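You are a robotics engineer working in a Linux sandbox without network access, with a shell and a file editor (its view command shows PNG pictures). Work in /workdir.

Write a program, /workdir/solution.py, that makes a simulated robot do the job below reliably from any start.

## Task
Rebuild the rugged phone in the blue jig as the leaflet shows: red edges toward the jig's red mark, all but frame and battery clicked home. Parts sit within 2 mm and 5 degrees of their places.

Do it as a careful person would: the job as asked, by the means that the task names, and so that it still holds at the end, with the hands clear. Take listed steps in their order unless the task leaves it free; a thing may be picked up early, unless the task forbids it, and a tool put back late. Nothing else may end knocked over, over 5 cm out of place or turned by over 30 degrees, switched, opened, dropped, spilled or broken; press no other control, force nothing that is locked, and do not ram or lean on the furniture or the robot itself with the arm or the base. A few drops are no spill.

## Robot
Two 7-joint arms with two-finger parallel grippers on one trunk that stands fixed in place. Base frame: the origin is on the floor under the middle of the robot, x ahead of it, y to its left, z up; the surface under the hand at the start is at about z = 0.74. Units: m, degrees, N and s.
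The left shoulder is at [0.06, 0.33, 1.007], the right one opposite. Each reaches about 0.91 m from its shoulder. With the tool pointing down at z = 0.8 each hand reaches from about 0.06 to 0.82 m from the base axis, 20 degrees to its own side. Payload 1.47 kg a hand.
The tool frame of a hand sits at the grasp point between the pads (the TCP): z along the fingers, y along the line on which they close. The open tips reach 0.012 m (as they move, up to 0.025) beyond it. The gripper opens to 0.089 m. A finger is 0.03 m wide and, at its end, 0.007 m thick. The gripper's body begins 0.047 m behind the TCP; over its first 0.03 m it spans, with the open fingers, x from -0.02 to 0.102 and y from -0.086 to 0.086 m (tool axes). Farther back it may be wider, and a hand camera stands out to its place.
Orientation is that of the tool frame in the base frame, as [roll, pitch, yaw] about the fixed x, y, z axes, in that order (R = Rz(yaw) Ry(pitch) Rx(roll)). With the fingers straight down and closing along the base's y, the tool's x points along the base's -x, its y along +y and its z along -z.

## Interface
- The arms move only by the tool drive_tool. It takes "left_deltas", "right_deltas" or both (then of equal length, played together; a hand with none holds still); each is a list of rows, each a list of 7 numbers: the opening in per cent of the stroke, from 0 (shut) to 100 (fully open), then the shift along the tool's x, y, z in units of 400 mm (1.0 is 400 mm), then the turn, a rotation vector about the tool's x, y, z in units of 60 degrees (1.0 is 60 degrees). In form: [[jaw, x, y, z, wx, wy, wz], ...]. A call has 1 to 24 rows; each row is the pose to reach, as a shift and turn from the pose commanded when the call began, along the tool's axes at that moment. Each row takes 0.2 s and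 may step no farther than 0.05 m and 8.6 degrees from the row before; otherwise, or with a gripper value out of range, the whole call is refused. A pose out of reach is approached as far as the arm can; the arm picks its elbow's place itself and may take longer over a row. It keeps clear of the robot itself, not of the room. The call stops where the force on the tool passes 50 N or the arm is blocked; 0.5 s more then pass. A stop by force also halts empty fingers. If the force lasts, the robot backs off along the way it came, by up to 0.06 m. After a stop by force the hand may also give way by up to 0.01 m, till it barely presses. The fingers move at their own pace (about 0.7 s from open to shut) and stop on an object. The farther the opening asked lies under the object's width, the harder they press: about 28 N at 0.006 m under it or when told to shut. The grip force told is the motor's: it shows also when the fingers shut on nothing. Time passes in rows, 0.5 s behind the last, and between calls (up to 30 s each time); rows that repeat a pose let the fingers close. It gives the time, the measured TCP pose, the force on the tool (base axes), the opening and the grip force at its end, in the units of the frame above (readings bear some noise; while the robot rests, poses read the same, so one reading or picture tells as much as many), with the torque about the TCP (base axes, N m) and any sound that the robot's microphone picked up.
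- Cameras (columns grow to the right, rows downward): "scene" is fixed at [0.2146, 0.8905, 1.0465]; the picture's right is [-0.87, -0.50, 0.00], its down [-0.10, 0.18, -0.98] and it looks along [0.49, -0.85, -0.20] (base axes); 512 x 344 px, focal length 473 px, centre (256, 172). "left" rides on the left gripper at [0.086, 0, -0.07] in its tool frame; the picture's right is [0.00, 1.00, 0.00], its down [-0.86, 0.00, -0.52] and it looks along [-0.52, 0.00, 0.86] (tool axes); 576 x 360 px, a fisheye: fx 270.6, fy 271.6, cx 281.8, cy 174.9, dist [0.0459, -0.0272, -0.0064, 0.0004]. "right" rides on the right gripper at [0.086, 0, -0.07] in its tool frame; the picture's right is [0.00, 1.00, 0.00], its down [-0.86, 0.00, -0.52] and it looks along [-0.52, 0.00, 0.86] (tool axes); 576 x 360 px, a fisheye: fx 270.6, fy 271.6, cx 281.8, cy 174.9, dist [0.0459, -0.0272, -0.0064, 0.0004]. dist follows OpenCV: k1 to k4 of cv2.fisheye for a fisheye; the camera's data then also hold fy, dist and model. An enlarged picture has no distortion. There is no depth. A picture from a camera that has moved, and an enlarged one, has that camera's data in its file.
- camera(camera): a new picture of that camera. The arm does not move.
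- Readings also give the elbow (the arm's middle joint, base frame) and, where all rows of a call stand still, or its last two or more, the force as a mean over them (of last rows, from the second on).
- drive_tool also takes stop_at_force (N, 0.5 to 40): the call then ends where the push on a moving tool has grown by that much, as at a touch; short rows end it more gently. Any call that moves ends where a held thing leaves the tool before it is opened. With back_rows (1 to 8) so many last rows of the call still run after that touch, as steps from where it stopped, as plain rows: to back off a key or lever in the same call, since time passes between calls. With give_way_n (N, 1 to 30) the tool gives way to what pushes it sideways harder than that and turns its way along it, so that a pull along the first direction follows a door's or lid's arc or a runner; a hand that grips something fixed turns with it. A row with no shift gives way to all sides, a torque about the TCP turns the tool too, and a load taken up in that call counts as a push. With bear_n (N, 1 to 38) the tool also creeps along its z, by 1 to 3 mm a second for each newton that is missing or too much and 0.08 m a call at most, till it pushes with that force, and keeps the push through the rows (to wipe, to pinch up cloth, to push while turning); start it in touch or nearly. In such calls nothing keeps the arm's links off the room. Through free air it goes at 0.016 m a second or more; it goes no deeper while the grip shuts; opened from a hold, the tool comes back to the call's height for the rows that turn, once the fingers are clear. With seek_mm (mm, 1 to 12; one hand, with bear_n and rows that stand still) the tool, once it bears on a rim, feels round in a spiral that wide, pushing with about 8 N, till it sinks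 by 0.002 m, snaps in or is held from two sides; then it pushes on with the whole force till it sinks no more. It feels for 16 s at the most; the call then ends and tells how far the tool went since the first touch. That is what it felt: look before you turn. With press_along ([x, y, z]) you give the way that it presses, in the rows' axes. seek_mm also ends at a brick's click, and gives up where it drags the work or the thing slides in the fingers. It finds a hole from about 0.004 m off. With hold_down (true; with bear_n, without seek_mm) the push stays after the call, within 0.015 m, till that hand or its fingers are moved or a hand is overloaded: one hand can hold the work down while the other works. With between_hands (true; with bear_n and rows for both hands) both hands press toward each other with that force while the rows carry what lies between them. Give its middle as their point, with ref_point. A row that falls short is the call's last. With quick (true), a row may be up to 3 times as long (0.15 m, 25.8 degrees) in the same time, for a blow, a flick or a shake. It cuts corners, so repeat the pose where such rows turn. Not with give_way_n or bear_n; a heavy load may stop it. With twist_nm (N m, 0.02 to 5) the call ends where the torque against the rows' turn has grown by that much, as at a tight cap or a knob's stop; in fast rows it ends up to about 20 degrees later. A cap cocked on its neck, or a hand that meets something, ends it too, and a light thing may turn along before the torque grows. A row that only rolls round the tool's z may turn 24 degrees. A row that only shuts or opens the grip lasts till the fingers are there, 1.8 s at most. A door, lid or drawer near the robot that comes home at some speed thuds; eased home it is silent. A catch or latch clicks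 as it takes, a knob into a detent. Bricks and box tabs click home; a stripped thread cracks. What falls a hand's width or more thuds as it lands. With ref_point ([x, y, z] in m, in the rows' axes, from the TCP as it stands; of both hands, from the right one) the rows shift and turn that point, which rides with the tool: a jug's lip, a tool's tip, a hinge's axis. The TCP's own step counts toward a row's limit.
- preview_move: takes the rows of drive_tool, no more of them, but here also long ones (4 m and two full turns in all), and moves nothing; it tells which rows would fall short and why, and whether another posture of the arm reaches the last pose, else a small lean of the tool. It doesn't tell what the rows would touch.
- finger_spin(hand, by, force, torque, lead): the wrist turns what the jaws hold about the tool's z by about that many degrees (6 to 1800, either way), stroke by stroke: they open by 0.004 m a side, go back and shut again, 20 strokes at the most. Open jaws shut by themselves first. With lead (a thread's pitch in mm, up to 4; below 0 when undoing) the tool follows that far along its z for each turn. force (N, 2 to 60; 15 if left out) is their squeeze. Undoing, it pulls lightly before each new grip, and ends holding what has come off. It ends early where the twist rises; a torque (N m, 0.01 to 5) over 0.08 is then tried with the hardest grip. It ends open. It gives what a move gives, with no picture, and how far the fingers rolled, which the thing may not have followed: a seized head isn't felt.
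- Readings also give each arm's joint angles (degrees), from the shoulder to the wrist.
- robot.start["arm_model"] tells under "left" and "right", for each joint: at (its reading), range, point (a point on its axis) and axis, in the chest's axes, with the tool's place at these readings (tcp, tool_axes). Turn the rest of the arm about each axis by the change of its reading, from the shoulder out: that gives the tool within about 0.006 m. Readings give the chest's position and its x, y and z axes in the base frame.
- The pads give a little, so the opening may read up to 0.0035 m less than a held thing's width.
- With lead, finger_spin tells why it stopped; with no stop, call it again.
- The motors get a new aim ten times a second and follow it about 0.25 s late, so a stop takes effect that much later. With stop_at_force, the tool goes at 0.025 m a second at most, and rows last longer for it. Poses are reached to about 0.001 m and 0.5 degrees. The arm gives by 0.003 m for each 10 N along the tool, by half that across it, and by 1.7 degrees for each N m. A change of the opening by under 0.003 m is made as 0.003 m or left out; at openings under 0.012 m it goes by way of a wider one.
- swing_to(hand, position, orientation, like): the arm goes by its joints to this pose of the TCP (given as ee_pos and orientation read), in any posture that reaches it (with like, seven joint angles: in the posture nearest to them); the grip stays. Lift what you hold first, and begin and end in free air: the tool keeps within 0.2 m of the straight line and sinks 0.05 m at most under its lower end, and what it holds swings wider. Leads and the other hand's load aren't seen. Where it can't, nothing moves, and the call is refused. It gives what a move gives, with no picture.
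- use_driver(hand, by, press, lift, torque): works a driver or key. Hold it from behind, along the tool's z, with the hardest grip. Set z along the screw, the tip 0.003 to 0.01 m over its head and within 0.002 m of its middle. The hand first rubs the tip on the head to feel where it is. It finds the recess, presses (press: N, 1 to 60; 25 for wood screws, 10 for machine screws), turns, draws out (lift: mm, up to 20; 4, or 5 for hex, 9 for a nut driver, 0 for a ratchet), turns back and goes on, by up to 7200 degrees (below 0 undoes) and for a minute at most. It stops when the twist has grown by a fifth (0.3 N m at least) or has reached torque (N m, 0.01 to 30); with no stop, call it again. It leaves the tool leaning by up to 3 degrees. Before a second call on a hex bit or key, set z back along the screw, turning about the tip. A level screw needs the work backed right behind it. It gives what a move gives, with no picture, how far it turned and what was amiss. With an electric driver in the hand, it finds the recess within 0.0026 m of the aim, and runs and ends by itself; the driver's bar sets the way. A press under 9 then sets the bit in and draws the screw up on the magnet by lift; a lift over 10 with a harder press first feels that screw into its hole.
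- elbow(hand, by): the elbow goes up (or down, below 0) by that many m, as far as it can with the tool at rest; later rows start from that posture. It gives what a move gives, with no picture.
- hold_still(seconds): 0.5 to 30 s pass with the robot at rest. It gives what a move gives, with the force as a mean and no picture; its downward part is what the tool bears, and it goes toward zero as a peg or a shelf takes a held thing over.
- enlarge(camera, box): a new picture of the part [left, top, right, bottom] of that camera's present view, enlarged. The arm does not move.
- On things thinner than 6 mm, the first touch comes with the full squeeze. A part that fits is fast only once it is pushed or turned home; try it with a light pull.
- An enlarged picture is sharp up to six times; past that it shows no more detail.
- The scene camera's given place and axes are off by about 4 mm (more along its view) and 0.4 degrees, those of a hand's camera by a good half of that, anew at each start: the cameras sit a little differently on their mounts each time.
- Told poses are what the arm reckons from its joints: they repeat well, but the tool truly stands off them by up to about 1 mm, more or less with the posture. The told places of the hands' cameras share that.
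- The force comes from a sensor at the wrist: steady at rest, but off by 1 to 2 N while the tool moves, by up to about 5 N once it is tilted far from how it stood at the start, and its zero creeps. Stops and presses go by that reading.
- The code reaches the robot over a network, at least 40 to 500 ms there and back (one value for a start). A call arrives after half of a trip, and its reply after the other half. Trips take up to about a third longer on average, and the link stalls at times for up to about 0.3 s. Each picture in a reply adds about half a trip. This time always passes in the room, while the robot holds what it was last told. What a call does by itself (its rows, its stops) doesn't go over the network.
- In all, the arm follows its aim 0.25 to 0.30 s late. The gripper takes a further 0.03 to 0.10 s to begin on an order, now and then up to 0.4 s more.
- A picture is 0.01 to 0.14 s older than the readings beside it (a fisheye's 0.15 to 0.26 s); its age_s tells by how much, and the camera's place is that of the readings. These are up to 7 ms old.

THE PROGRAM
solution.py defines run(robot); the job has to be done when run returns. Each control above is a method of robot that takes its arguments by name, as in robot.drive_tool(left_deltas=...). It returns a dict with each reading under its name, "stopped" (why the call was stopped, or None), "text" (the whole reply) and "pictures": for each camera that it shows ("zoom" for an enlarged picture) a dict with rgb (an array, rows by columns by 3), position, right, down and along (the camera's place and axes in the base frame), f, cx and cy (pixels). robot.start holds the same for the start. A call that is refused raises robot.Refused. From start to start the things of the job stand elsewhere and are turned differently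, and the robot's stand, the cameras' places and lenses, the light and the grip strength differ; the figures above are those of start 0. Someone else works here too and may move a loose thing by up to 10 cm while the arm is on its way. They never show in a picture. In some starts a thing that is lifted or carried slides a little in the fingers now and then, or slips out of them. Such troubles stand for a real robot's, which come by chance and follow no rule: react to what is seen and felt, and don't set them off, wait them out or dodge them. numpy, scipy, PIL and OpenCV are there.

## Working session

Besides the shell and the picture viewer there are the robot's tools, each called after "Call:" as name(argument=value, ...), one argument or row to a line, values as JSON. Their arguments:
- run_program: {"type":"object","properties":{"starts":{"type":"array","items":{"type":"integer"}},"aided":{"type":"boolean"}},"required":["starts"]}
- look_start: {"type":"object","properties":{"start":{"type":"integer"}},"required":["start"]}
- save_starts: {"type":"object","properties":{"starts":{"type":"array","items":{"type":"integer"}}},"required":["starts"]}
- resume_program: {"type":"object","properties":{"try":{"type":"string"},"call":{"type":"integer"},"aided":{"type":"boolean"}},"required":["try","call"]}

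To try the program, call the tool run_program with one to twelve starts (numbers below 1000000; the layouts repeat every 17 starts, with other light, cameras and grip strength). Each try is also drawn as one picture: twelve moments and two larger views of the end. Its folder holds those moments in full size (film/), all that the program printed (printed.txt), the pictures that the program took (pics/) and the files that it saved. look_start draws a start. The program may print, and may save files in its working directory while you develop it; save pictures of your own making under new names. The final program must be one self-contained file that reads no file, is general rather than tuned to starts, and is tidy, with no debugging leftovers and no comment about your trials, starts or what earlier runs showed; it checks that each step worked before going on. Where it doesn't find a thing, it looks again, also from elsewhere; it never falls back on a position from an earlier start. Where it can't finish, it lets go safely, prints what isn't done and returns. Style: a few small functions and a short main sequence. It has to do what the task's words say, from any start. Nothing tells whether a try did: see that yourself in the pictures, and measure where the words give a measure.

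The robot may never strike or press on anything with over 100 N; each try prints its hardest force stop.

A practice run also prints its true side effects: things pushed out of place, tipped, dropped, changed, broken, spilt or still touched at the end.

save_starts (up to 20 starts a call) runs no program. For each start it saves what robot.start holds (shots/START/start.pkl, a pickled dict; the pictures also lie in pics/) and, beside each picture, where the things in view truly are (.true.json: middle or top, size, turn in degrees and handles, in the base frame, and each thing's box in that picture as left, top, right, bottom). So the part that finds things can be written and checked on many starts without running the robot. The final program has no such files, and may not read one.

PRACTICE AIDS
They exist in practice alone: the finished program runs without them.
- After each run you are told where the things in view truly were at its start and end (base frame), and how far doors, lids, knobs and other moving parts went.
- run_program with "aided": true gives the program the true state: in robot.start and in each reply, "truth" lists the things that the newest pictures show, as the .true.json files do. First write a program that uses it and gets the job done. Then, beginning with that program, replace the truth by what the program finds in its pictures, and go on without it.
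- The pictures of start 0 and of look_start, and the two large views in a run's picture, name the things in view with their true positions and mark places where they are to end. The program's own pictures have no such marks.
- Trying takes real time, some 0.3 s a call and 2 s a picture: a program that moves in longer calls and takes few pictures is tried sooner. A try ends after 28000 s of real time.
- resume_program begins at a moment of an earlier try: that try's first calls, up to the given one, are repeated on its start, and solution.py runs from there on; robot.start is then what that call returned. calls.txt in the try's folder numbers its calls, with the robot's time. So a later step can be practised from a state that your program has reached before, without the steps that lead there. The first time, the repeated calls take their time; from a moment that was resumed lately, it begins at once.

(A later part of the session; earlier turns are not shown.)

View /workdir/runs/025_start14/film.png

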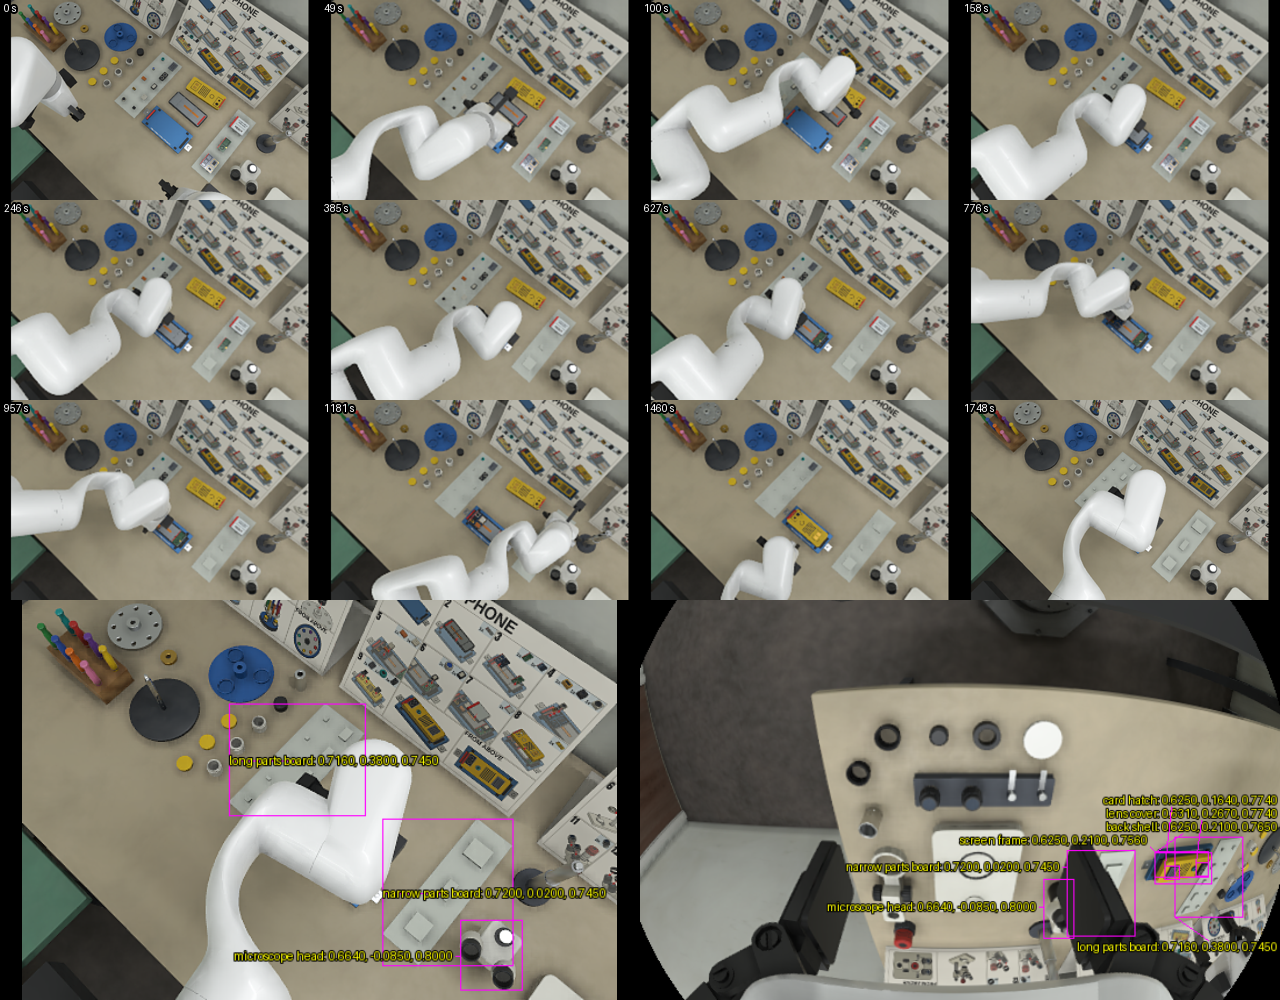

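```bash
cd /workdir; ls dev dev/src; wc -l dev/src/* solution.py; cat dev/mk.sh; cat dev/src/a_geom.py dev/src/b_table.py dev/src/d_hand.py
```

```text
dev:
D13.pkl
D13c.pkl
P19.pkl
ba.py
base.py
base2.py
c1.py
c2.py
c3.py
c4.py
c5.py
e1.py
e2.py
e3.py
e4.py
e5.py
lib.py
m1.py
m2.py
m3.py
m4.py
meas.py
mk.sh
mont.py
refine.py
s1.py
s2.py
s3.py
s4.py
s5.py
sd.py
sl.py
src
t_cal.py
t_dbg.py
t_geo.py
t_grip.py
t_pos.py
t_survey.py
t_survey2.py
t_util.py
tk.py

dev/src:
a_geom.py
b_shapes.py
b_table.py
c_view.py
d_hand.py
e_find.py
f_work.py
   49 dev/src/a_geom.py
   99 dev/src/b_shapes.py
   44 dev/src/b_table.py
  185 dev/src/c_view.py
   88 dev/src/d_hand.py
  104 dev/src/e_find.py
  185 dev/src/f_work.py
  817 solution.py
 1571 total
#!/bin/bash
cd /workdir/dev; (for f in src/*.py; do cat $f; done; [ -n "$1" ] && for f in "$@"; do cat $f; done) > ../solution.py; python -m pyflakes ../solution.py 2>/dev/null | head; python -c "import ast;ast.parse(open('/workdir/solution.py').read())"
"""Rebuilds the rugged phone with the left hand. Lengths are in mm, angles in degrees.

Every part has a model of its edges. The model is searched for in the hand camera's pictures, the part is
gripped, lined up with its seat while it is in the hand, set down, and pressed until it is heard to snap.
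A thing's own axes: x toward its red edge, z up from its underside.
The hand's axes: x toward its camera, y along the closing line, z up along the fingers.
"""
from dataclasses import dataclass, replace

import cv2
import numpy as np
from scipy.spatial.transform import Rotation

inv = np.linalg.inv
UP = np.array([0.0, 0.0, 1.0])
TABLE = 740.0


class Trouble(Exception):
    """A step did not work out."""


# ---------------------------------------------------------------- geometry

def pose(place=(0, 0, 0), yaw=0.0, lean=0.0, roll=0.0):
    """A 4x4 pose; a positive lean raises the x axis."""
    m = np.eye(4)
    m[:3, :3] = Rotation.from_euler("ZYX", [yaw, -lean, roll], degrees=True).as_matrix()
    m[:3, 3] = place
    return m


def angles(m):
    """Yaw, lean and roll of a pose."""
    return Rotation.from_matrix(m[:3, :3]).as_euler("ZYX", degrees=True) * [1, -1, 1]


def apply(m, points):
    return np.asarray(points) @ m[:3, :3].T + m[:3, 3]


def shifted(m, by):
    return pose(by) @ m


def wrap(angle, period=360.0):
    return (angle + period / 2) % period - period / 2




@dataclass
class Part:
    """A thing to find; all but the jig also have a seat in the jig's axes and a way to be gripped."""
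    name: str
    shape: Shape
    size: tuple           # along x, y and z
    tint: tuple           # brightness, redness and blueness of its middle against the table's
    period: float         # the turn after which it looks the same
    seat: tuple = (0, 0, 0)
    grip: float = 2.0     # height of the fingertips over its underside
    turn: float = 0.0     # the hand's heading against its x axis
    clicks: bool = True
    at: np.ndarray = None

    @property
    def radius(self):
        return np.hypot(*self.size[:2]) / 2


ROUND = 1e-6


def parts():
    """The phone's parts in the leaflet's order."""
    return [
        Part("screen frame", FRAME, (148, 60, 6.3), (-5, 0, 2), 360, (0, 0, 0), 1.3, clicks=False),
        Part("logic board", LOGIC, (48, 50, 4.7), (-37, -11, 15), 360, (44, 0, 6.9), -0.7),
        Part("charging board", CHARGER, (26, 50, 4.7), (-28, -18, -3), 360, (-55, 0, 6.9), -0.7),
        Part("wide camera", WIDE_CAMERA, (10, 10, 6), (-56, -4, 10), 90, (57, 2.6, 10.7), 1.2),
        Part("earpiece", EARPIECE, (13, 8, 5.6), (-37, 2, -7), 180, (57, 17, 10.55), 1.4, -90),
        Part("main camera", MAIN_CAMERA, (14, 14, 6), (-47, -4, 9), 90, (57, -14, 10.55), 1.2, -90),
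        Part("large shield", shield(20), (18, 20, 4), (10, -2, 4), 180, (32, -11, 10.7), 0.3),
        Part("small shield", shield(12), (18, 12, 4), (-16, 23, -23), 180, (32, 15, 10.7), 0.3),
        Part("vibration motor", MOTOR, (10, 10, 5), (-9, -13, 25), ROUND, (-55, 14, 10.6), 0.9),
        Part("loudspeaker", SPEAKER, (16, 22, 6), (14, -2, 5), 180, (-55, -11, 10.7), 1.6, -90),
        Part("thick battery", BATTERY, (56, 50, 9), (14, -4, 8), 360, (-11, 0, 6.7), 3.8, clicks=False),
        Part("back shell", SHELL, (148, 60, 13.2), (-20, 4, -37), 360, (0, 0, 6.7), 5),
        Part("lens cover", LENS_COVER, (20, 36, 4), (-33, -4, 8), 180, (57, -6, 20.5), 0.3),
        Part("finger sensor", SENSOR, (13, 13, 4.5), (-29, -34, 7), ROUND, (26, 0, 20.4), 0.6),
        Part("card hatch", HATCH, (24, 34, 4), (-32, -4, 10), 180, (-46, 0, 20.6), 0.3),
    ]

# ---------------------------------------------------------------- moving

FLIP = np.diag([1.0, -1, -1, 1])
OPEN, CARRY_HEIGHT, PAD_HALF = 89.0, 818.0, 15.3
SHOULDER = np.array([60.0, 330, 1007])
LENS = np.array([86.0, 0, 70])
LENS_AXES = np.array([[0, -1, 0], [-0.857, 0, 0.515], [-0.515, 0, -0.857]])


def in_reach(goal):
    """Whether the left arm gets its hand to a pose with the elbow still bent."""
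    shoulder = apply(inv(goal), SHOULDER)
    return np.hypot(np.hypot(*shoulder[:2]) - 76, shoulder[2] - 247) < 636


def raised(goal, height=CARRY_HEIGHT):
    return shifted(goal, UP * max(0.0, height - goal[2, 3]))


class Hand:
    """One arm, moved by absolute poses, and its camera."""

    def __init__(self, robot, side):
        self.robot, self.side, self.heard, self.mount = robot, side, [], np.eye(4)
        self.fisheye = robot.camera(camera=side)["pictures"][side]
        self.read(robot.start)
        self.aim, self.jaw = self.pose, self.opening
        self.heading = wrap(angles(self.pose)[0] - 20) + 20

    def read(self, reply):
        self.reply = reply
        tool = pose(np.array(reply[self.side + "_ee_pos"]) * 1000)
        tool[:3, :3] = Rotation.from_euler("xyz", reply[self.side + "_orientation"], degrees=True).as_matrix()
        self.pose, self.opening = tool @ FLIP, reply[self.side + "_grip_width"] * 1000
        self.heard += [line for line in reply.get("text", "").splitlines() if line.startswith("heard")]

    def move(self, goal=None, jaw=None, step=40.0, rest=0, **options):
        """Goes straight to a pose, in rows of this step. False if it was stopped or fell short."""
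        goal = self.aim if goal is None else goal
        self.jaw = self.jaw if jaw is None else jaw
        start = np.r_[self.aim[:3, 3], self.heading, angles(self.aim)[1]]
        way = np.r_[goal[:3, 3], wrap(angles(goal)[0] - 20) + 20, angles(goal)[1]] - start
        count = int(max(1, np.linalg.norm(way[:3]) / step + 0.99, np.linalg.norm(way[3:]) / 7.5 + 0.99))
        stations = [start + way * min(1, (i + 1) / count) for i in range(count + rest)]
        for first in range(0, len(stations), 20):
            batch = stations[first:first + 20]
            rows = [self.row(pose(s[:3], *s[3:])) for s in batch]
            self.read(self.robot.drive_tool(**{self.side + "_deltas": rows}, **options))
            done, end = not self.reply["stopped"] and "out of reach" not in self.reply["text"], batch[-1]
            if not done:
                share = (self.pose[:3, 3] - start[:3]) @ way[:3] / max(way[:3] @ way[:3], 1e-6)
                end = start + way * share
            self.aim, self.heading = pose(end[:3], *end[3:]), end[3]
            if not done:
                return False
        if rest and abs(self.reply[self.side + "_force"][2]) < 4:
            error = (self.pose - self.aim)[:3, 3]
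            self.aim = shifted(self.aim, error - np.clip(0.6 * error, -0.3, 0.3))
        return True

    def travel(self, goal, jaw=None):
        """Rises clear of the work and goes across to a pose, or to above it."""
        if not ((self.aim[2, 3] > CARRY_HEIGHT - 1 or self.move(raised(self.aim), step=15)) and self.move(raised(goal), jaw, rest=3)):
            raise Trouble("the hand was stopped on its way")

    def lower(self, goal, beyond=0.0):
        """Goes down to a pose, then slowly this much beyond it. True if it met something."""
        near = shifted(goal, UP * (4 if beyond else 0))
        if self.aim[2, 3] > near[2, 3] and not self.move(near, step=4, rest=0 if beyond else 2, stop_at_force=4):
            return True
        return bool(beyond) and not self.move(shifted(goal, -UP * beyond), step=1, stop_at_force=2.5)

    def row(self, goal):
        delta = inv(self.aim @ FLIP) @ goal @ FLIP
        turn = Rotation.from_matrix(delta[:3, :3]).as_rotvec(degrees=True)
        return [float(v) for v in (np.clip(self.jaw / 0.89, 0, 100), *(delta[:3, 3] / 400), *(turn / 60))]

    def look(self, place, radius):
        """An enlarged picture of what lies within this radius of a place."""
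        x, y, z = ray = LENS_AXES @ (apply(inv(self.pose), place) - LENS)
        eye = self.fisheye
        scale = eye["f"] * np.arctan2(np.hypot(x, y), z) / max(np.hypot(x, y), 1e-6)
        size = np.array(eye["rgb"].shape[1::-1])
        half = np.clip(eye["f"] * np.arctan2(radius, np.linalg.norm(ray)), 45, size[1] / 2)
        middle = np.clip([eye["cx"] + scale * x, eye["cy"] + scale * y], half, size - half)
        box = [int(v) for v in (*(middle - half), *(middle + half))]
        picture = self.robot.enlarge(camera=self.side, box=box)["pictures"]["zoom"]
        return View(picture, self.pose, self.opening, self.mount)
```

```bash
cd /workdir; cat dev/src/f_work.py; cat dev/t_dbg.py
```

```text
# ---------------------------------------------------------------- handling

def over(at, turn, lean, opening, height):
    """The hand's pose with the lowest edge of its fingertips at this height over a thing's underside."""
    tips = pose(at[:3, 3] + UP * height, angles(at)[0] + turn, lean)
    return tips @ pose((PAD_HALF if lean else 0, 0, tip_length(opening)))


def feel_height(hand, part, turn, lean, opening=0.0):
    """Touches a part's top, and corrects its height by that."""
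    top = over(part.at, turn, lean, opening, part.size[2])
    hand.travel(top, opening)
    if not hand.lower(top, beyond=16):
        raise Trouble("its top was not felt")
    part.at = shifted(part.at, UP * (hand.pose[2, 3] - top[2, 3]))


def width_of(part, turn):
    return part.size[0 if round(turn / 90) % 2 else 1]


def check_hold(hand, width):
    if abs(hand.opening - width) > 1.8:
        raise Trouble("it is not in the fingers")


def pick(bench, part, turn, lean=0.0):
    """Grips and lifts a part; returns its pose in the hand."""
    hand, width = bench.hand, width_of(part, turn)
    feel_height(hand, part, turn, lean)
    opening = width + (4.5 if part.at[2, 3] > bench.jig.at[2, 3] + 3 or part.radius > 60 else 7)
    hand.move(over(part.at, turn, lean, opening, part.size[2] + 12))
    hand.move(jaw=opening + 8, rest=4)
    view = hand.look(part.at[:3, 3] + UP * part.size[2] / 2, part.radius + 10)
    at = measure(view, part.shape, part.at, 8, min(6, part.period / 2), doubt=(1, 1, 0.1, min(2, part.period), 0.1, 0.1))
    if at is None:
        raise Trouble("it is not where it was seen")
    part.at, grip = at, over(at, turn, lean, width, part.grip - (2 if lean else 0))
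    hand.move(over(at, turn, lean, width, part.size[2] + 3), opening, rest=3)
    if hand.lower(grip) and hand.pose[2, 3] > over(at, turn, lean, width, part.grip + 1.3)[2, 3]:
        raise Trouble("the fingers met something")
    hand.move(grip, width - 7, rest=4)
    check_hold(hand, width)
    held = inv(hand.pose) @ at
    hand.move(shifted(hand.aim, UP * 12), step=4)
    return pose(held[:3, 3] * [1, 0, 1], 0, -lean) @ pose(yaw=-turn)


def carry(bench, part, held, goal):
    """Takes a held part to above a pose; returns the hand's pose for setting it there."""
    hand, there = bench.hand, goal @ inv(held)
    try:
        hand.travel(there)
        check_hold(hand, width_of(part, angles(held)[0]))
    finally:
        part.at = bench.ground(hand.pose @ held)
    return pose(there[:3, 3], *angles(there)[:2])


def let_go(hand, rise=14.0):
    hand.move(jaw=max(hand.opening, hand.jaw) + 4.5, rest=3)
    hand.move(shifted(hand.aim, UP * rise), step=5, rest=2)


def within_reach(part, turn, lean):
    return in_reach(raised(over(part.at, turn, lean, 0, part.size[2])))


def drag(bench, part):
    """Draws a long part toward the robot with the fingertips on its top."""
    hand, turn = bench.hand, -angles(part.at)[0]
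    feel_height(hand, part, turn, 30, opening=24)
    start, way = hand.aim, np.zeros(3)
    while not within_reach(replace(part, at=shifted(part.at, way * 0.8)), 0, 0):
        way[0] -= 5
    hand.move(shifted(start, -UP * 3), step=1)
    hand.move(shifted(hand.aim, way), step=4)
    part.at = shifted(part.at, (hand.pose - start)[:3, 3] * [1, 1, 0])
    hand.move(shifted(hand.aim, UP * 15), step=5, rest=1)


def stage(bench, part):
    """Fetches a small part with a leaning hand and sets it down where the upright hand reaches it."""
    hand, yaw = bench.hand, angles(part.at)[0]
    turn = 90 * round(wrap(np.degrees(np.arctan2(*(part.at[:3, 3] - SHOULDER)[1::-1])) - yaw) / 90)
    lean = next((lean for lean in (20, 26, 32, 38) if within_reach(part, turn, lean)), 44)
    spot = pose(bench.free_spot(), yaw)
    held = pick(bench, part, turn, lean)
    hand.lower(shifted(carry(bench, part, held, spot), UP * 2), beyond=6)
    let_go(hand)
    part.at = spot


def compare(bench, part, guess, reach, doubt=(1, 1, 0.1, 2, 0.3, 0.3)):
    """A part's pose (None if it is not seen) and its seat's, both from one picture."""
    seat = bench.jig.at @ pose(part.seat)
    view = bench.hand.look((seat[:3, 3] + guess[:3, 3]) / 2 + UP * part.size[2] / 2, part.radius + 20)
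    at = measure(view, part.shape, guess, reach, min(2 * doubt[3], part.period / 2), [(bench.built, bench.jig.at)], doubt)
    jig = measure(view, bench.built, bench.jig.at, 2.5, 0, [(part.shape, guess if at is None else at)], (1, 1, 0.1, 0.2, 0.05, 0.05))
    return at, seat if jig is None else jig @ pose(part.seat)


def miss(part, at, seat):
    """The level move that takes a part to its seat, and the farthest that any of its edges has to go."""
    turn = wrap(angles(seat)[0] - angles(at)[0], part.period)
    move = pose(seat[:3, 3] * [1, 1, 0], turn) @ pose(-at[:3, 3] * [1, 1, 0])
    return move, np.linalg.norm((seat - at)[:2, 3]) + abs(np.radians(turn)) * part.size[0] / 2


def place(bench, part, held):
    """Lines a held part up over its seat, sets it down and lets go."""
    hand, seat = bench.hand, bench.jig.at @ pose(part.seat)
    home = carry(bench, part, held, seat)
    for gap in (12, 4):
        hand.move(shifted(home, UP * (hand.aim[2, 3] - home[2, 3])))
        hand.lower(shifted(home, UP * gap))
        at, seat = compare(bench, part, hand.pose @ held, 6, (1, 1, 0.1, 0.4, 0.3, 0.3))
        move = miss(part, hand.pose @ held if at is None else at, seat)[0]
        home = move @ pose((*hand.pose[:2, 3], home[2, 3]), hand.heading, angles(home)[1])
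    for _ in range(4):
        hand.move(shifted(home, UP * 6), step=4, rest=1)
        hand.lower(shifted(home, UP * 1.5), beyond=4)
        if np.linalg.norm((hand.pose - home)[:2, 3]) < 0.5:
            break
    let_go(hand)
    part.at = shifted(seat, UP * (1.2 if part.clicks else 0))


def snapped(hand):
    return any("snap" in sound for sound in hand.heard)


def press(bench, part):
    """Presses a part that lies on its seat with shut fingertips until it is home."""
    hand = bench.hand
    hand.move(jaw=hand.jaw + 10, rest=3)
    at, seat = compare(bench, part, part.at, 6)
    if at is not None and miss(part, at, seat)[1] > 2:
        part.at = at
        raise Trouble("it lies beside its seat")
    top = over(seat, 0, 0, 0, part.size[2])
    hand.move(shifted(top, UP * 12), jaw=0, rest=4)
    hand.lower(shifted(top, UP * 1.5), beyond=4)
    if -1.5 < hand.pose[2, 3] - top[2, 3] < 3.5:
        for limit in (10, 18, 26, 34, 40, None) if part.clicks else (4,):
            if not snapped(hand):
                hand.move(shifted(hand.aim, -UP * 24), step=1.2, **{"stop_at_force": limit} if limit else {})
    proud = hand.pose[2, 3] - top[2, 3]
    hand.move(shifted(top, UP * 14), step=5, rest=1)
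    if not (snapped(hand) if part.clicks else abs(proud) < 1.2):
        raise Trouble("it did not go home")


def install(bench, part):
    for _ in range(6):
        try:
            bench.locate(part)
            if not within_reach(part, part.turn, 0):
                (drag if part.radius > 60 else stage)(bench, part)
                bench.locate(part)
            awkward = abs(wrap(angles(part.at)[0] + part.turn - 20)) > 155
            held = pick(bench, part, part.turn + 180 * awkward)
            bench.hand.heard.clear()
            place(bench, part, held)
            press(bench, part)
            bench.built += part.shape.at(part.seat)
            return
        except Trouble as trouble:
            print(f"{part.name}: {trouble}")
            let_go(bench.hand)
    raise Trouble(f"the {part.name} could not be fitted")


def run(robot):
    bench, todo = Bench(robot), parts()
    try:
        bench.calibrate()
        while todo:
            install(bench, todo[0])
            todo.pop(0)
    except Trouble as trouble:
        print(f"Stopped: {trouble}. Not fitted: {', '.join(part.name for part in todo)}.")
    bench.hand.move(raised(bench.hand.aim, 950), OPEN)


import pickle, time, builtins
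np.set_printoptions(suppress=True,precision=2,linewidth=200)
LOG=[]; _F=open('dbg.txt','w'); CUR=['jig']; _H=[None]; _N=[0]
def say(*a): builtins.print(*a,file=_F,flush=True)
def print(*a): say('!!',*a); builtins.print(*a)
def six(m): return np.r_[m[:3,3],angles(m)]
_look=Hand.look
def look(self,place,radius):
    v=_look(self,place,radius); v.idx=len(LOG)
    LOG.append(dict(rgb=cv2.imencode('.jpg',v.rgb,[1,97,cv2.IMWRITE_JPEG_SAMPLING_FACTOR,cv2.IMWRITE_JPEG_SAMPLING_FACTOR_444])[1],f=v.focal,centre=v.centre,hand=v.hand,opening=v.opening,camera=v.camera,mount=self.mount,tag='%d %s'%(v.idx,CUR[0]),fits=[]))
    return v
Hand.look=look
_read=Hand.read
def read(self,reply):
    n=len(self.heard); _read(self,reply); _H[0]=self
    if self.side=='left' and (len(self.heard)>n or reply['stopped'] or abs(reply['left_force'][2])>4 or 'reach' in reply['text']):
        say('    t%.0f'%reply['clock'],six(self.pose),'F',reply['left_force'],'w%.1f'%self.opening,self.heard[n:],str(reply['stopped']).split('): ')[-1].replace('the force on the tool changed by as much as was asked; the commanded pose now lies on the row\'s line, as far along as the tool got','touch')[:70])
Hand.read=read
_search=search
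def search(views,*a,**k):
    r=_search(views,*a,**k); search.last=r[0][0]; return r
_fit=fit
def fit(views,shape,guess,*a,**k):
    r=_fit(views,shape,guess,*a,**k); fit.last=r[1]
    if len(views)>1: say('  fit',six(r[0]),'%.2f'%r[1],six(r[2]))
    return r
_measure=measure
def measure(view,shape,guess,*a,**k):
    r=_measure(view,shape,guess,*a,**k)
    if r is None:
        say('  #%d measure FAILED %.2f %.2f'%(view.idx,search.last,fit.last)); LOG[view.idx]['fits'].append((shape.edges,shape.boxes,guess,guess)); return r
    LOG[view.idx]['fits'].append((shape.edges,shape.boxes,guess,r))
    say('  #%d measure'%view.idx,six(r),'d',six(inv(guess)@r)[:4],'%.2f %.2f'%(search.last,fit.last)); return r
_rec=recognise
def recognise(views,white,part,*a,**k):
    r=_rec(views,white,part,*a,**k); say('  rec','#%d'%views[0].idx if len(views)==1 else 'all',' | '.join('%.2f %s'%(s,six(m)[:4].round()) for s,m in r)); return r
_miss=miss
def miss(part,at,seat):
    r=_miss(part,at,seat); say('  miss %.2f'%r[1],six(inv(seat)@at)); return r
def _wrap(name):
    f=globals()[name]
    def g(*a,**k):
        part=a[1]; CUR[0]=part.name.split()[-1]+' '+name
        say(('\n== ' if name=='install' else ' ')+name,part.name,'t%.0f'%_H[0].reply['clock'],'J',np.round(_H[0].reply['left_joint angles']),*a[2:] if name in('pick',) else ())
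        r=f(*a,**k)
        if name=='feel_height': say('  z %.2f'%part.at[2,3])
        if name=='press':
            a[0].hand.move(jaw=width_of(part,0)+14,rest=4)
            say('  HOME'); q=compare(a[0],part,a[0].jig.at@pose(part.seat),3)
            if q[0] is not None: miss(part,*q)
        if name=='pick': say('  held',six(r),'w%.1f'%_H[0].opening)
        return r
    globals()[name]=g
for _n in ('install','pick','place','press','feel_height','drag','stage'):
    if _n in globals(): _wrap(_n)
_run=run
def run(robot):
    t=time.time()
    try: _run(robot)
    finally:
        pickle.dump(LOG,open('log.pkl','wb')); say('real',time.time()-t,'cpu',time.process_time())
```

```bash
cd /workdir; cat dev/src/b_shapes.py dev/src/c_view.py dev/src/e_find.py
```

```text
# ---------------------------------------------------------------- models of the parts

@dataclass
class Shape:
    """Edge samples (place, outward normal, and whether only seen from that side) and solid boxes."""
    edges: np.ndarray
    boxes: np.ndarray

    def __add__(self, other):
        return Shape(np.vstack([self.edges, other.edges]), np.vstack([self.boxes, other.boxes]))

    def at(self, place):
        return Shape(self.edges + np.r_[place, 0, 0, 0, 0], self.boxes + np.asarray(place))


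NOTHING = Shape(np.zeros((0, 7)), np.zeros((0, 2, 3)))


def mark(x, y, length, width, z, corner=0.0, facing=0):
    """A flat outline; a circle if the corner radius is half the length."""
    step = np.clip(max(length, width) / 40, 0.5, 2.0)
    if 2 * corner >= length == width:
        turn = np.linspace(0, 2 * np.pi, max(8, int(np.pi * length / step)), endpoint=False)
        normals = np.c_[np.cos(turn), np.sin(turn)]
        points = normals * length / 2
    else:
        points, normals = [], []
        for normal, out, side in (((1, 0), length, width), ((0, 1), width, length)):
            reach = max(0.0, side / 2 - corner - 0.6)
            for along in np.linspace(-reach, reach, int(2 * reach / step) + 1):
                for sign in (1, -1):
                    normals.append(sign * np.array(normal))
                    points.append(normals[-1] * out / 2 + along * np.array(normal[::-1]))
    zero = np.zeros(len(points))
    return Shape(np.c_[np.add(points, (x, y)), zero + z, normals, zero, zero + facing], NOTHING.boxes)


def solid(x, y, length, width, low, high):
    box = [[x - length / 2, y - width / 2, low], [x + length / 2, y + width / 2, high]]
    return Shape(NOTHING.edges, np.array([box], float))


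def block(x, y, length, width, low, high, corner=0.0, bevel=0.0):
    """A block or a cylinder: its top edge (of a bevelled one only the outline) and the foot that faces the camera."""
    inset = 0.6 * corner + bevel + 0.2
    return (mark(x, y, length - bevel, width - bevel, high - bevel / 2, corner, facing=-1 if bevel else 0)
            + mark(x, y, length - bevel, width - bevel, low + bevel / 2, corner, facing=1)
            + solid(x, y, length - inset, width - inset, low, high - bevel - 0.1))


def socket(x, y, length, width, z, is_round=False):
    """The low rim that takes a part of this size."""
    corner = length if is_round else 0
    shape = (mark(x, y, length + 3.05, width + 3.05, z + 1.5, corner)
             + mark(x, y, length + 3.05, width + 3.05, z, corner, facing=1)
             + mark(x, y, length + 0.6, width + 0.6, z, corner, facing=-1))
    for sign in () if is_round else (1, -1):
        shape += solid(x + sign * (length / 2 + 0.9), y, 1.0, width + 2.8, z, z + 1.3)
        shape += solid(x, y + sign * (width / 2 + 0.9), length + 2.8, 1.0, z, z + 1.3)
    return shape


def disc(x, y, diameter, z):
    return mark(x, y, diameter, diameter, z, diameter)


def several(shapes):
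    return sum(shapes, NOTHING)


def shield(width):
    return block(0, 0, 18, width, 0, 4) + several(disc(x, y, 1.2, 4) for x in (-5, 0, 5) for y in (-3, 3))


JIG = (block(0, 0, 176.4, 83.7, -12.7, 0, 1, 0.6) + mark(79.5, 0, 5.8, 44.2, 4.8)
       + several(block(x, 0, 9.2, 48.2, 0, 4.5, 1, 0.6) for x in (-79.3, 79.3))
       + several(block(x, y, 10.4, 7.8, 0, 4.1, 1, 0.6) for x in (-67.3, 67.3) for y in (-34.3, 34.3)))
FRAME = (block(0, 0, 148.6, 60.6, 0.4, 5.9, 7, 0.6) + mark(0, 0, 136.5, 50.2, 6.3) + mark(66, 0, 8, 44, 6.3)
         + mark(15, 1, 70, 8, 6.3) + several(solid(x, 0, 2.6, 54, 6, 9) for x in (-69.4, -40.5, 18.5, 69.4)))
LOGIC = (block(0, 0, 48, 50, 2, 3.2) + mark(22.75, 0, 2.5, 50, 3.2) + mark(-12, -11, 10, 14, 3.2) + mark(-12, 15, 10, 6, 3.2)
         + socket(13, -14, 14, 14, 3.2) + socket(13, 2.6, 10, 10, 3.2) + socket(13, 17, 13, 8, 3.2)
         + socket(-12, -11, 18, 20, 3.2) + socket(-12, 15, 18, 12, 3.2))
CHARGER = (block(0, 0, 26, 50, 2, 3.2) + mark(11.75, 0, 2.5, 50, 3.2) + block(-10.7, 4.3, 4.4, 4.5, 3.2, 4.6)
           + socket(0, -11, 16, 22, 3.2) + socket(0, 14, 10, 10, 3.2, True))
BATTERY = block(0, 0, 56, 50, 0, 9, 1, 0.6) + mark(25, 0, 6, 49, 9, 1)
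SHELL = (block(0, 0, 148, 60, 0, 13.2, 7) + mark(71.3, 0, 4.2, 44, 13.2) + disc(57, 2.6, 7.7, 13.2) + disc(57, -14, 11.7, 13.2)
         + several(mark(6 * i - 23.3, 0, 2.6, 40, 13.2) for i in range(6))
         + several(mark(-46, y, 14, 11, 13.2) for y in (-7.5, 7.5))
         + socket(-46, 0, 24, 34, 13.2) + socket(57, -6, 20, 36, 13.2) + socket(26, 0, 13, 13, 13.2, True))
WIDE_CAMERA = block(0, 0, 10, 10, 0, 5.2) + disc(0, 0, 7.7, 6) + disc(0, 0, 4.3, 6)
MAIN_CAMERA = block(0, 0, 14, 14, 0, 5.2) + disc(0, 0, 12, 6) + disc(0, 0, 6.4, 6)
EARPIECE = block(0, 0, 13, 8, 0, 5.6) + mark(0, 0, 9, 4, 5.6)
SPEAKER = block(0, 0, 16, 22, 0, 6, 0.5) + mark(0, 0, 11, 16, 6, 2)
MOTOR = block(0, 0, 10, 10, 0, 5, 5, 0.4) + disc(0, 0, 6.8, 5)
LENS_COVER = block(0, 0, 20, 36, 0, 4, 2) + several(disc(0, y, d, 4) for y in (-8.3, 8.3) for d in (10, 12.4))
SENSOR = block(0, 0, 13, 13, 0, 4.5, 6.5, 0.4) + disc(0, 0, 6.4, 4.5)
HATCH = block(0, 0, 24, 34, 0, 4, 2) + several(mark(x, 0, 1.6, 24, 4) for x in (-6, 0, 6))


# ---------------------------------------------------------------- seeing

def tip_length(opening):
    """How far the fingertips reach beyond the grasp point."""
    return np.interp(opening, [0, 9.6, 17.7, 30.7, 45, 57.7, 70.7, 88.7], [24.1, 25, 25.2, 24.9, 23.6, 21.8, 18.4, 12.1])


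def hand_boxes(opening):
    """The gripper as boxes in its own axes."""
    tip = -tip_length(opening)
    shape = solid(0, 0, 80, 172, 44, 80)
    for sign in (1, -1):
        for thickness, above_tip in ((7.5, -0.5), (15, 9), (45, 30)):
            shape += solid(0, sign * (opening / 2 + 0.3 + thickness / 2), 33, thickness, tip + above_tip, 47)
    return shape.boxes


def hidden(eye, points, boxes):
    """Which points have a box between them and the eye."""
    ray = eye - points + 1e-9
    out = np.zeros(len(points), bool)
    for low, high in boxes:
        a, b = (low - points) / ray, (high - points) / ray
        out |= np.minimum(a, b).max(1).clip(0) < np.maximum(a, b).min(1).clip(None, 1)
    return out


class View:
    """An enlarged picture with the poses of its camera and of the hand."""

    def __init__(self, picture, hand, opening, mount):
        self.rgb = picture["rgb"]
        self.image = cv2.GaussianBlur(np.sqrt(self.rgb.astype(np.float32) * 255), (0, 0), 0.8)
        self.focal, self.centre = picture["f"], np.array([picture["cx"], picture["cy"]]) - 0.5
        self.hand, self.opening = hand, opening
        camera = pose(np.array(picture["position"]) * 1000)
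        camera[:3, :3] = np.transpose([picture["right"], picture["down"], picture["along"]])
        self.camera = camera @ mount

    def pixels(self, points, nudge=np.eye(4)):
        seen = apply(inv(self.camera @ nudge), points)
        return self.centre + self.focal * seen[..., :2] / np.maximum(seen[..., 2:], 1)

    def sample(self, pixels):
        pixels = pixels.astype(np.float32)
        return cv2.remap(self.image, pixels[..., 0], pixels[..., 1], cv2.INTER_LINEAR, borderMode=cv2.BORDER_REPLICATE)

    def margin(self, pixels):
        """How many pixels lie between these and the picture's border."""
        return np.minimum(pixels, np.array(self.rgb.shape[1::-1]) - 1 - pixels).min(-1)

    def visible(self, shape, at, others=()):
        """Which edge samples of a shape at this pose are in sight; others are (shape, pose) pairs in the way."""
        eye, points = self.camera[:3, 3], apply(at, shape.edges[:, :3])
        toward = ((apply(inv(at), eye) - shape.edges[:, :3]) * shape.edges[:, 3:6]).sum(1)
        good = (toward - 15) * shape.edges[:, 6] >= 0
        good &= self.margin(self.pixels(points)) > 8
        for boxes, m in [(hand_boxes(self.opening), self.hand), (shape.boxes, at)] + [(s.boxes, m) for s, m in others]:
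            good[good] = ~hidden(apply(inv(m), eye), apply(inv(m), points[good]), boxes)
        return good


class Plan:
    """Pictures laid on a level square around a middle, and the directions of their edges (as doubled angles)."""

    def __init__(self, views, middle, half, resolution):
        self.middle, self.half, self.resolution = middle, half, resolution
        size = (2 * half + 1,) * 2
        level = np.c_[np.eye(4)[:, :2] * resolution, [*(middle - [half * resolution, half * resolution, 0]), 1]]
        self.image, margin = np.full((*size, 3), 128, np.float32), np.zeros(size, np.float32)
        for view in views:
            lens = np.array([[view.focal, 0, view.centre[0], 0], [0, view.focal, view.centre[1], 0], [0, 0, 1, 0]])
            warp = dict(M=lens @ inv(view.camera) @ level, dsize=size, flags=cv2.INTER_LINEAR | cv2.WARP_INVERSE_MAP)
            rows, columns = np.indices(view.rgb.shape[:2], np.float32)
            inside = cv2.warpPerspective(view.margin(np.dstack([columns, rows])).astype(np.float32), **warp)
            np.copyto(self.image, cv2.warpPerspective(view.image, **warp), where=(inside > margin + 1)[..., None])
            margin = np.maximum(margin, inside)
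        dx, dy = (cv2.Sobel(self.image, cv2.CV_32F, *d, scale=0.125) for d in ((1, 0), (0, 1)))
        power = (dx * dx + dy * dy).sum(2)
        strength = (cv2.erode(margin, None) > 3) / (0.6 * power + 0.6 * cv2.GaussianBlur(power, (0, 0), 1.5) + 12)
        tensor = np.dstack([(dx * dx - dy * dy).sum(2), 2 * (dx * dy).sum(2)]) * strength[..., None]
        self.edges = cv2.GaussianBlur(tensor.astype(np.float32), (0, 0), 0.7)

    def around(self, values, inner, outer):
        """The mean of these values over a ring round each cell."""
        reach = int(outer / self.resolution) + 1
        distance = np.hypot(*np.ogrid[-reach:reach + 1, -reach:reach + 1]) * self.resolution
        ring = np.float32((distance >= inner) & (distance <= outer))
        return cv2.filter2D(values.astype(np.float32), -1, ring / ring.sum())

    def clutter(self, inner, outer):
        return self.around(np.linalg.norm(self.edges, axis=2), inner, outer)

    def off_colour(self, tint, white, inner, outer):
        """How far the colour round each cell lies from a tint; about 1 at the tolerance."""
        colour = self.around(100 * np.log((self.image + 1) / white), inner, outer)
        colour = colour @ np.float32([[1 / 3, 1, 0], [1 / 3, -1, -1], [1 / 3, 0, 1]])
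        return np.linalg.norm((colour - tint) / (np.array([25, 7, 7]) + 0.25 * np.abs(tint)), axis=2)


def search(views, shape, guess, reach, turns, resolution, others=(), penalty=None, keep=1):
    """The best (score, pose) matches of a shape within reach of a guess and at these turns from it."""
    eye = np.mean([view.camera[:3, 3] for view in views], axis=0)
    middle = guess[:3, 3] + UP * np.median(shape.edges[:, 2])
    size = int((np.linalg.norm(shape.edges[:, :2], axis=1).max() + np.ptp(shape.edges[:, 2])) / resolution) + 4
    span = int(reach / resolution)
    plan = Plan(views, middle, span + size, resolution)
    best, best_turn = np.full((2 * span + 1,) * 2, -1.0), np.zeros((2 * span + 1,) * 2)
    seen = shape.edges[views[0].visible(shape, guess, others) if len(views) == 1 else shape.edges[:, 6] <= 0]
    for turn in turns:
        at = guess @ pose(yaw=turn)
        edges = shape.edges[views[0].visible(shape, at, others)] if len(views) == 1 and abs(turn) > 10 else seen
        rays = apply(at, edges[:, :3]) - eye
        cells = np.rint((eye + rays * (middle[2] - eye[2]) / rays[:, 2:] - middle) / resolution).astype(int)
        cells = cells.clip(-size, size) + size
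        double = 2 * (np.arctan2(edges[:, 4], edges[:, 3]) + np.radians(angles(at)[0]))
        template = np.zeros((2 * size + 1, 2 * size + 1, 2), np.float32)
        np.add.at(template, (cells[:, 1], cells[:, 0]), np.c_[np.cos(double), np.sin(double)])
        score = cv2.matchTemplate(plan.edges, template, cv2.TM_CCORR) / max(len(edges), 30)
        best_turn[score > best] = turn
        best = np.maximum(best, score)
    if penalty:
        best -= penalty(plan)[size:-size, size:-size]
    found = []
    for _ in range(keep):
        row, column = np.unravel_index(best.argmax(), best.shape)
        offset = np.array([column - span, row - span, 0]) * resolution
        found.append((best[row, column], shifted(guess, offset) @ pose(yaw=best_turn[row, column])))
        cv2.circle(best, (int(column), int(row)), size // 2, -1.0, -1)
    return found


def nearest_edges(view, start, ahead, reach):
    """The picture's edges across these short lines, within reach (pixels): places, normals and weights."""
    along = (ahead - start) / np.linalg.norm(ahead - start, axis=1, keepdims=True)
    normal = along[:, ::-1] * [1, -1]
    across = np.arange(-reach - 1, reach + 1.1, 0.5)
    grid = (start[:, None, None] + normal[:, None, None] * across[:, None, None]
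            + along[:, None, None] * np.arange(-2, 3)[:, None])
    profile = view.sample(grid.reshape(len(start), -1, 2)).reshape(len(start), len(across), 5, 3).mean(2)
    slope = np.linalg.norm(profile[:, 2:] - profile[:, :-2], axis=2)
    before, here, after, across = slope[:, :-2], slope[:, 1:-1], slope[:, 2:], across[2:-2]
    merit = here * (here >= before) * (here > after) * np.exp(-(across / reach) ** 2)
    pick = np.arange(len(start)), merit.argmax(1)
    bend = np.minimum(before[pick] - 2 * here[pick] + after[pick], -1e-6)
    offset = across[pick[1]] + np.clip(0.25 * (before[pick] - after[pick]) / bend, -0.5, 0.5)
    return start + normal * offset[:, None], normal, np.clip(here[pick] / 6 - 0.3, 0, 1) * (merit[pick] > 0)


def nudge(values):
    return pose(values[:3], *values[3:])


def fit(views, shape, guess, doubt, others=(), reaches=(6, 4, 3, 2, 2)):
    """Lays a shape on the pictures' edges.

    doubt tells how far x, y, z, yaw, lean and roll may lie from the guess; six more free the camera's mount.
    Returns the pose, the share of the samples that lie on an edge, and the correction of the mount.
    """
    seen = [(view, shape.edges[view.visible(shape, guess, others)]) for view in views]
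    seen = [(view, edges) for view, edges in seen if len(edges) > 8]
    if not seen:
        return guess, 0.0, np.eye(4)
    values, free = np.zeros(12), len(doubt)

    def project(values, slide=0.0):
        at, mount = guess @ nudge(values[:6]), nudge(values[6:])
        return [view.pixels(apply(at, edges[:, :3] + slide * np.cross(UP, edges[:, 3:6])), mount) for view, edges in seen]

    for reach in reaches:
        lines = zip(seen, project(values), project(values, 0.1))
        place, normal, weight = map(np.concatenate, zip(*(nearest_edges(v, a, b, reach) for (v, _), a, b in lines)))
        now = np.vstack(project(values))
        slopes = np.transpose([((np.vstack(project(values + 0.01 * axis)) - now) * normal).sum(1) * 100
                               for axis in np.eye(12)[:free]])
        miss, change, prior = ((place - now) * normal).sum(1), np.zeros(free), 4 / np.square(doubt)
        for _ in range(4):
            trust = weight / (1 + ((miss - slopes @ change) / (reach / 3)) ** 2)
            change = np.linalg.solve(slopes.T * trust @ slopes + np.diag(prior), slopes.T * trust @ miss - prior * values[:free])
        values[:free] += change
    tolerance = max(1.2, 0.2 * views[0].focal / np.linalg.norm((views[0].camera - guess)[:3, 3]))
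    share = np.mean((weight > 0.2) & (abs(miss - slopes @ change) < tolerance))
    return guess @ nudge(values[:6]), share, nudge(values[6:])




# ---------------------------------------------------------------- finding

def recognise(views, white, part, guess, reach, keep=1):
    """Matches of a part at any turn, by its edges, its colour and the plain ground around it."""
    resolution = np.clip(part.radius / 28, 0.6, 2.0) * (1 if len(views) > 1 else 0.6)
    step = np.degrees(2 * resolution / part.radius)

    def penalty(plan):
        own = plan.off_colour(part.tint, white, 0, 0.4 * min(part.size[:2]))
        ring = part.radius + 3, part.radius + 9
        ground = 0.1 * np.clip(plan.off_colour((-3, -2, 3), white, *ring) - 0.7, 0, 1) + 0.4 * plan.clutter(*ring)
        return 0.3 * np.clip(own - 0.7, 0, 1.5) + ground * (part.radius < 25)

    turns = np.arange(-part.period / 2, part.period / 2, step)
    return search(views, part.shape, guess, reach, turns, resolution, penalty=penalty, keep=keep)


def measure(view, shape, guess, reach, swing, others=(), doubt=(1, 1, 0.1, 1, 0.1, 0.1)):
    """The exact pose of a shape that lies within this reach and swing of a guess; None if it is not there."""
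    radius = np.linalg.norm(shape.edges[:, :2], axis=1).max()
    resolution = np.clip(radius / 150, 0.25, 0.4)
    turns = np.linspace(-swing, swing, 2 * int(np.radians(swing) * radius / resolution / 2) + 1) if swing > 1 else [0]
    score, at = search([view], shape, guess, reach, turns, resolution, others)[0]
    at, share, _ = fit([view], shape, at, doubt, others)
    return at if score > 0.25 and share > 0.35 else None


class Bench:
    """The working hand and what it knows of the table."""

    def __init__(self, robot):
        Hand(robot, "right").move(pose((300, -300, 1060), 180))
        self.hand = Hand(robot, "left")
        self.jig = Part("jig", JIG, (176, 83, 0), (-8, -29, 26), 360)
        self.built = JIG
        self.views, self.white = [], None

    def overhead(self, place, radius):
        """A picture from as nearly straight above a place as the arm gets."""
        self.hand.travel(pose((np.clip(place[0] + radius / 2 - 38, 350, 620), np.clip(place[1], 0, 600), 990), 0, 31), OPEN)
        return self.hand.look(place, radius)

    def survey(self):
        self.views = [self.overhead((x, y, TABLE + 10), 110)
                      for i, x in enumerate((330, 500, 670, 840)) for y in (505, 340, 175, 10)[::(-1) ** i]]
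        self.white = np.median([np.median(view.image, axis=(0, 1)) for view in self.views], axis=0)

    def guesses(self, part):
        """Lists of likely poses of a part: where it was, then from the last survey, then from a new one."""
        middle = pose((590, 260, TABLE + (0 if part.name in ("screen frame", "back shell") else 11)), 90)
        if part.at is not None:
            yield [part.at]
        for stale in (False, True) if self.views and part.at is None else (True,):
            if stale:
                self.survey()
            matches = recognise(self.views, self.white, part, middle, 330, keep=4)
            yield [at for score, at in matches if score > matches[0][0] - 0.15]

    def locate(self, part):
        """Finds a part with a close look from above."""
        for guesses in self.guesses(part):
            matches = [recognise([self.overhead(guess[:3, 3], part.radius + 35)], self.white, part, guess, 30)[0]
                       for guess in guesses]
            score, at = max(matches, key=lambda match: match[0])
            if score > 0.35:
                part.at = at
                return
        raise Trouble("it was not found")

    def ground(self, at):
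        """This pose, let down on what lies under it."""
        place, boxes = apply(inv(self.jig.at), at[:3, 3])[:2], self.built.boxes
        under = ((boxes[:, 0, :2] <= place) & (place <= boxes[:, 1, :2])).all(1)
        return pose((*at[:2, 3], self.jig.at[2, 3] + boxes[under, 1, 2].max(initial=-8)), angles(at)[0])

    def free_spot(self):
        """The emptiest place on the table in front of the jig."""
        middle = np.array([self.jig.at[0, 3] - 135, self.jig.at[1, 3], TABLE])
        clutter = Plan([self.overhead(middle, 120)], middle, 110, 1.0).clutter(0, 55)[55:-55, 85:-85]
        row, column = np.unravel_index(clutter.argmin(), clutter.shape)
        return middle + [column - 25, row - 55, 0]

    def calibrate(self):
        """Finds the jig by sight and touch, and the camera's mount by looking at it from four sides."""
        hand, jig = self.hand, self.jig
        self.locate(jig)
        feel_height(hand, jig, 0, 0)
        views = []
        for turn in (90, 0, -90, -180):
            hand.travel(shifted(jig.at, UP * 100) @ pose(yaw=turn), OPEN)
            views.append(hand.look(jig.at[:3, 3], jig.radius))
        seen = np.array([search([view], JIG, jig.at, 10, np.arange(-2, 2.1, 0.5), 0.5)[0][1] for view in views])
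        jig.at = pose((*seen[:, :2, 3].mean(0), jig.at[2, 3]), np.mean([angles(at)[0] for at in seen]))
        rough = pose(np.mean([view.camera[:3, :3].T @ (jig.at - at)[:3, 3] for view, at in zip(views, seen)], axis=0))
        for view in views:
            view.camera = view.camera @ rough
        jig.at, share, fine = fit(views, JIG, jig.at, (2, 2, 0.05, 1, 0.02, 0.02, 2, 2, 2, 0.4, 0.4, 0.4), reaches=(8, 6, 4, 3, 3))
        if share < 0.3:
            raise Trouble("the jig could not be measured")
        hand.mount = rough @ fine
        for view in self.views:
            view.camera = view.camera @ hand.mount
```

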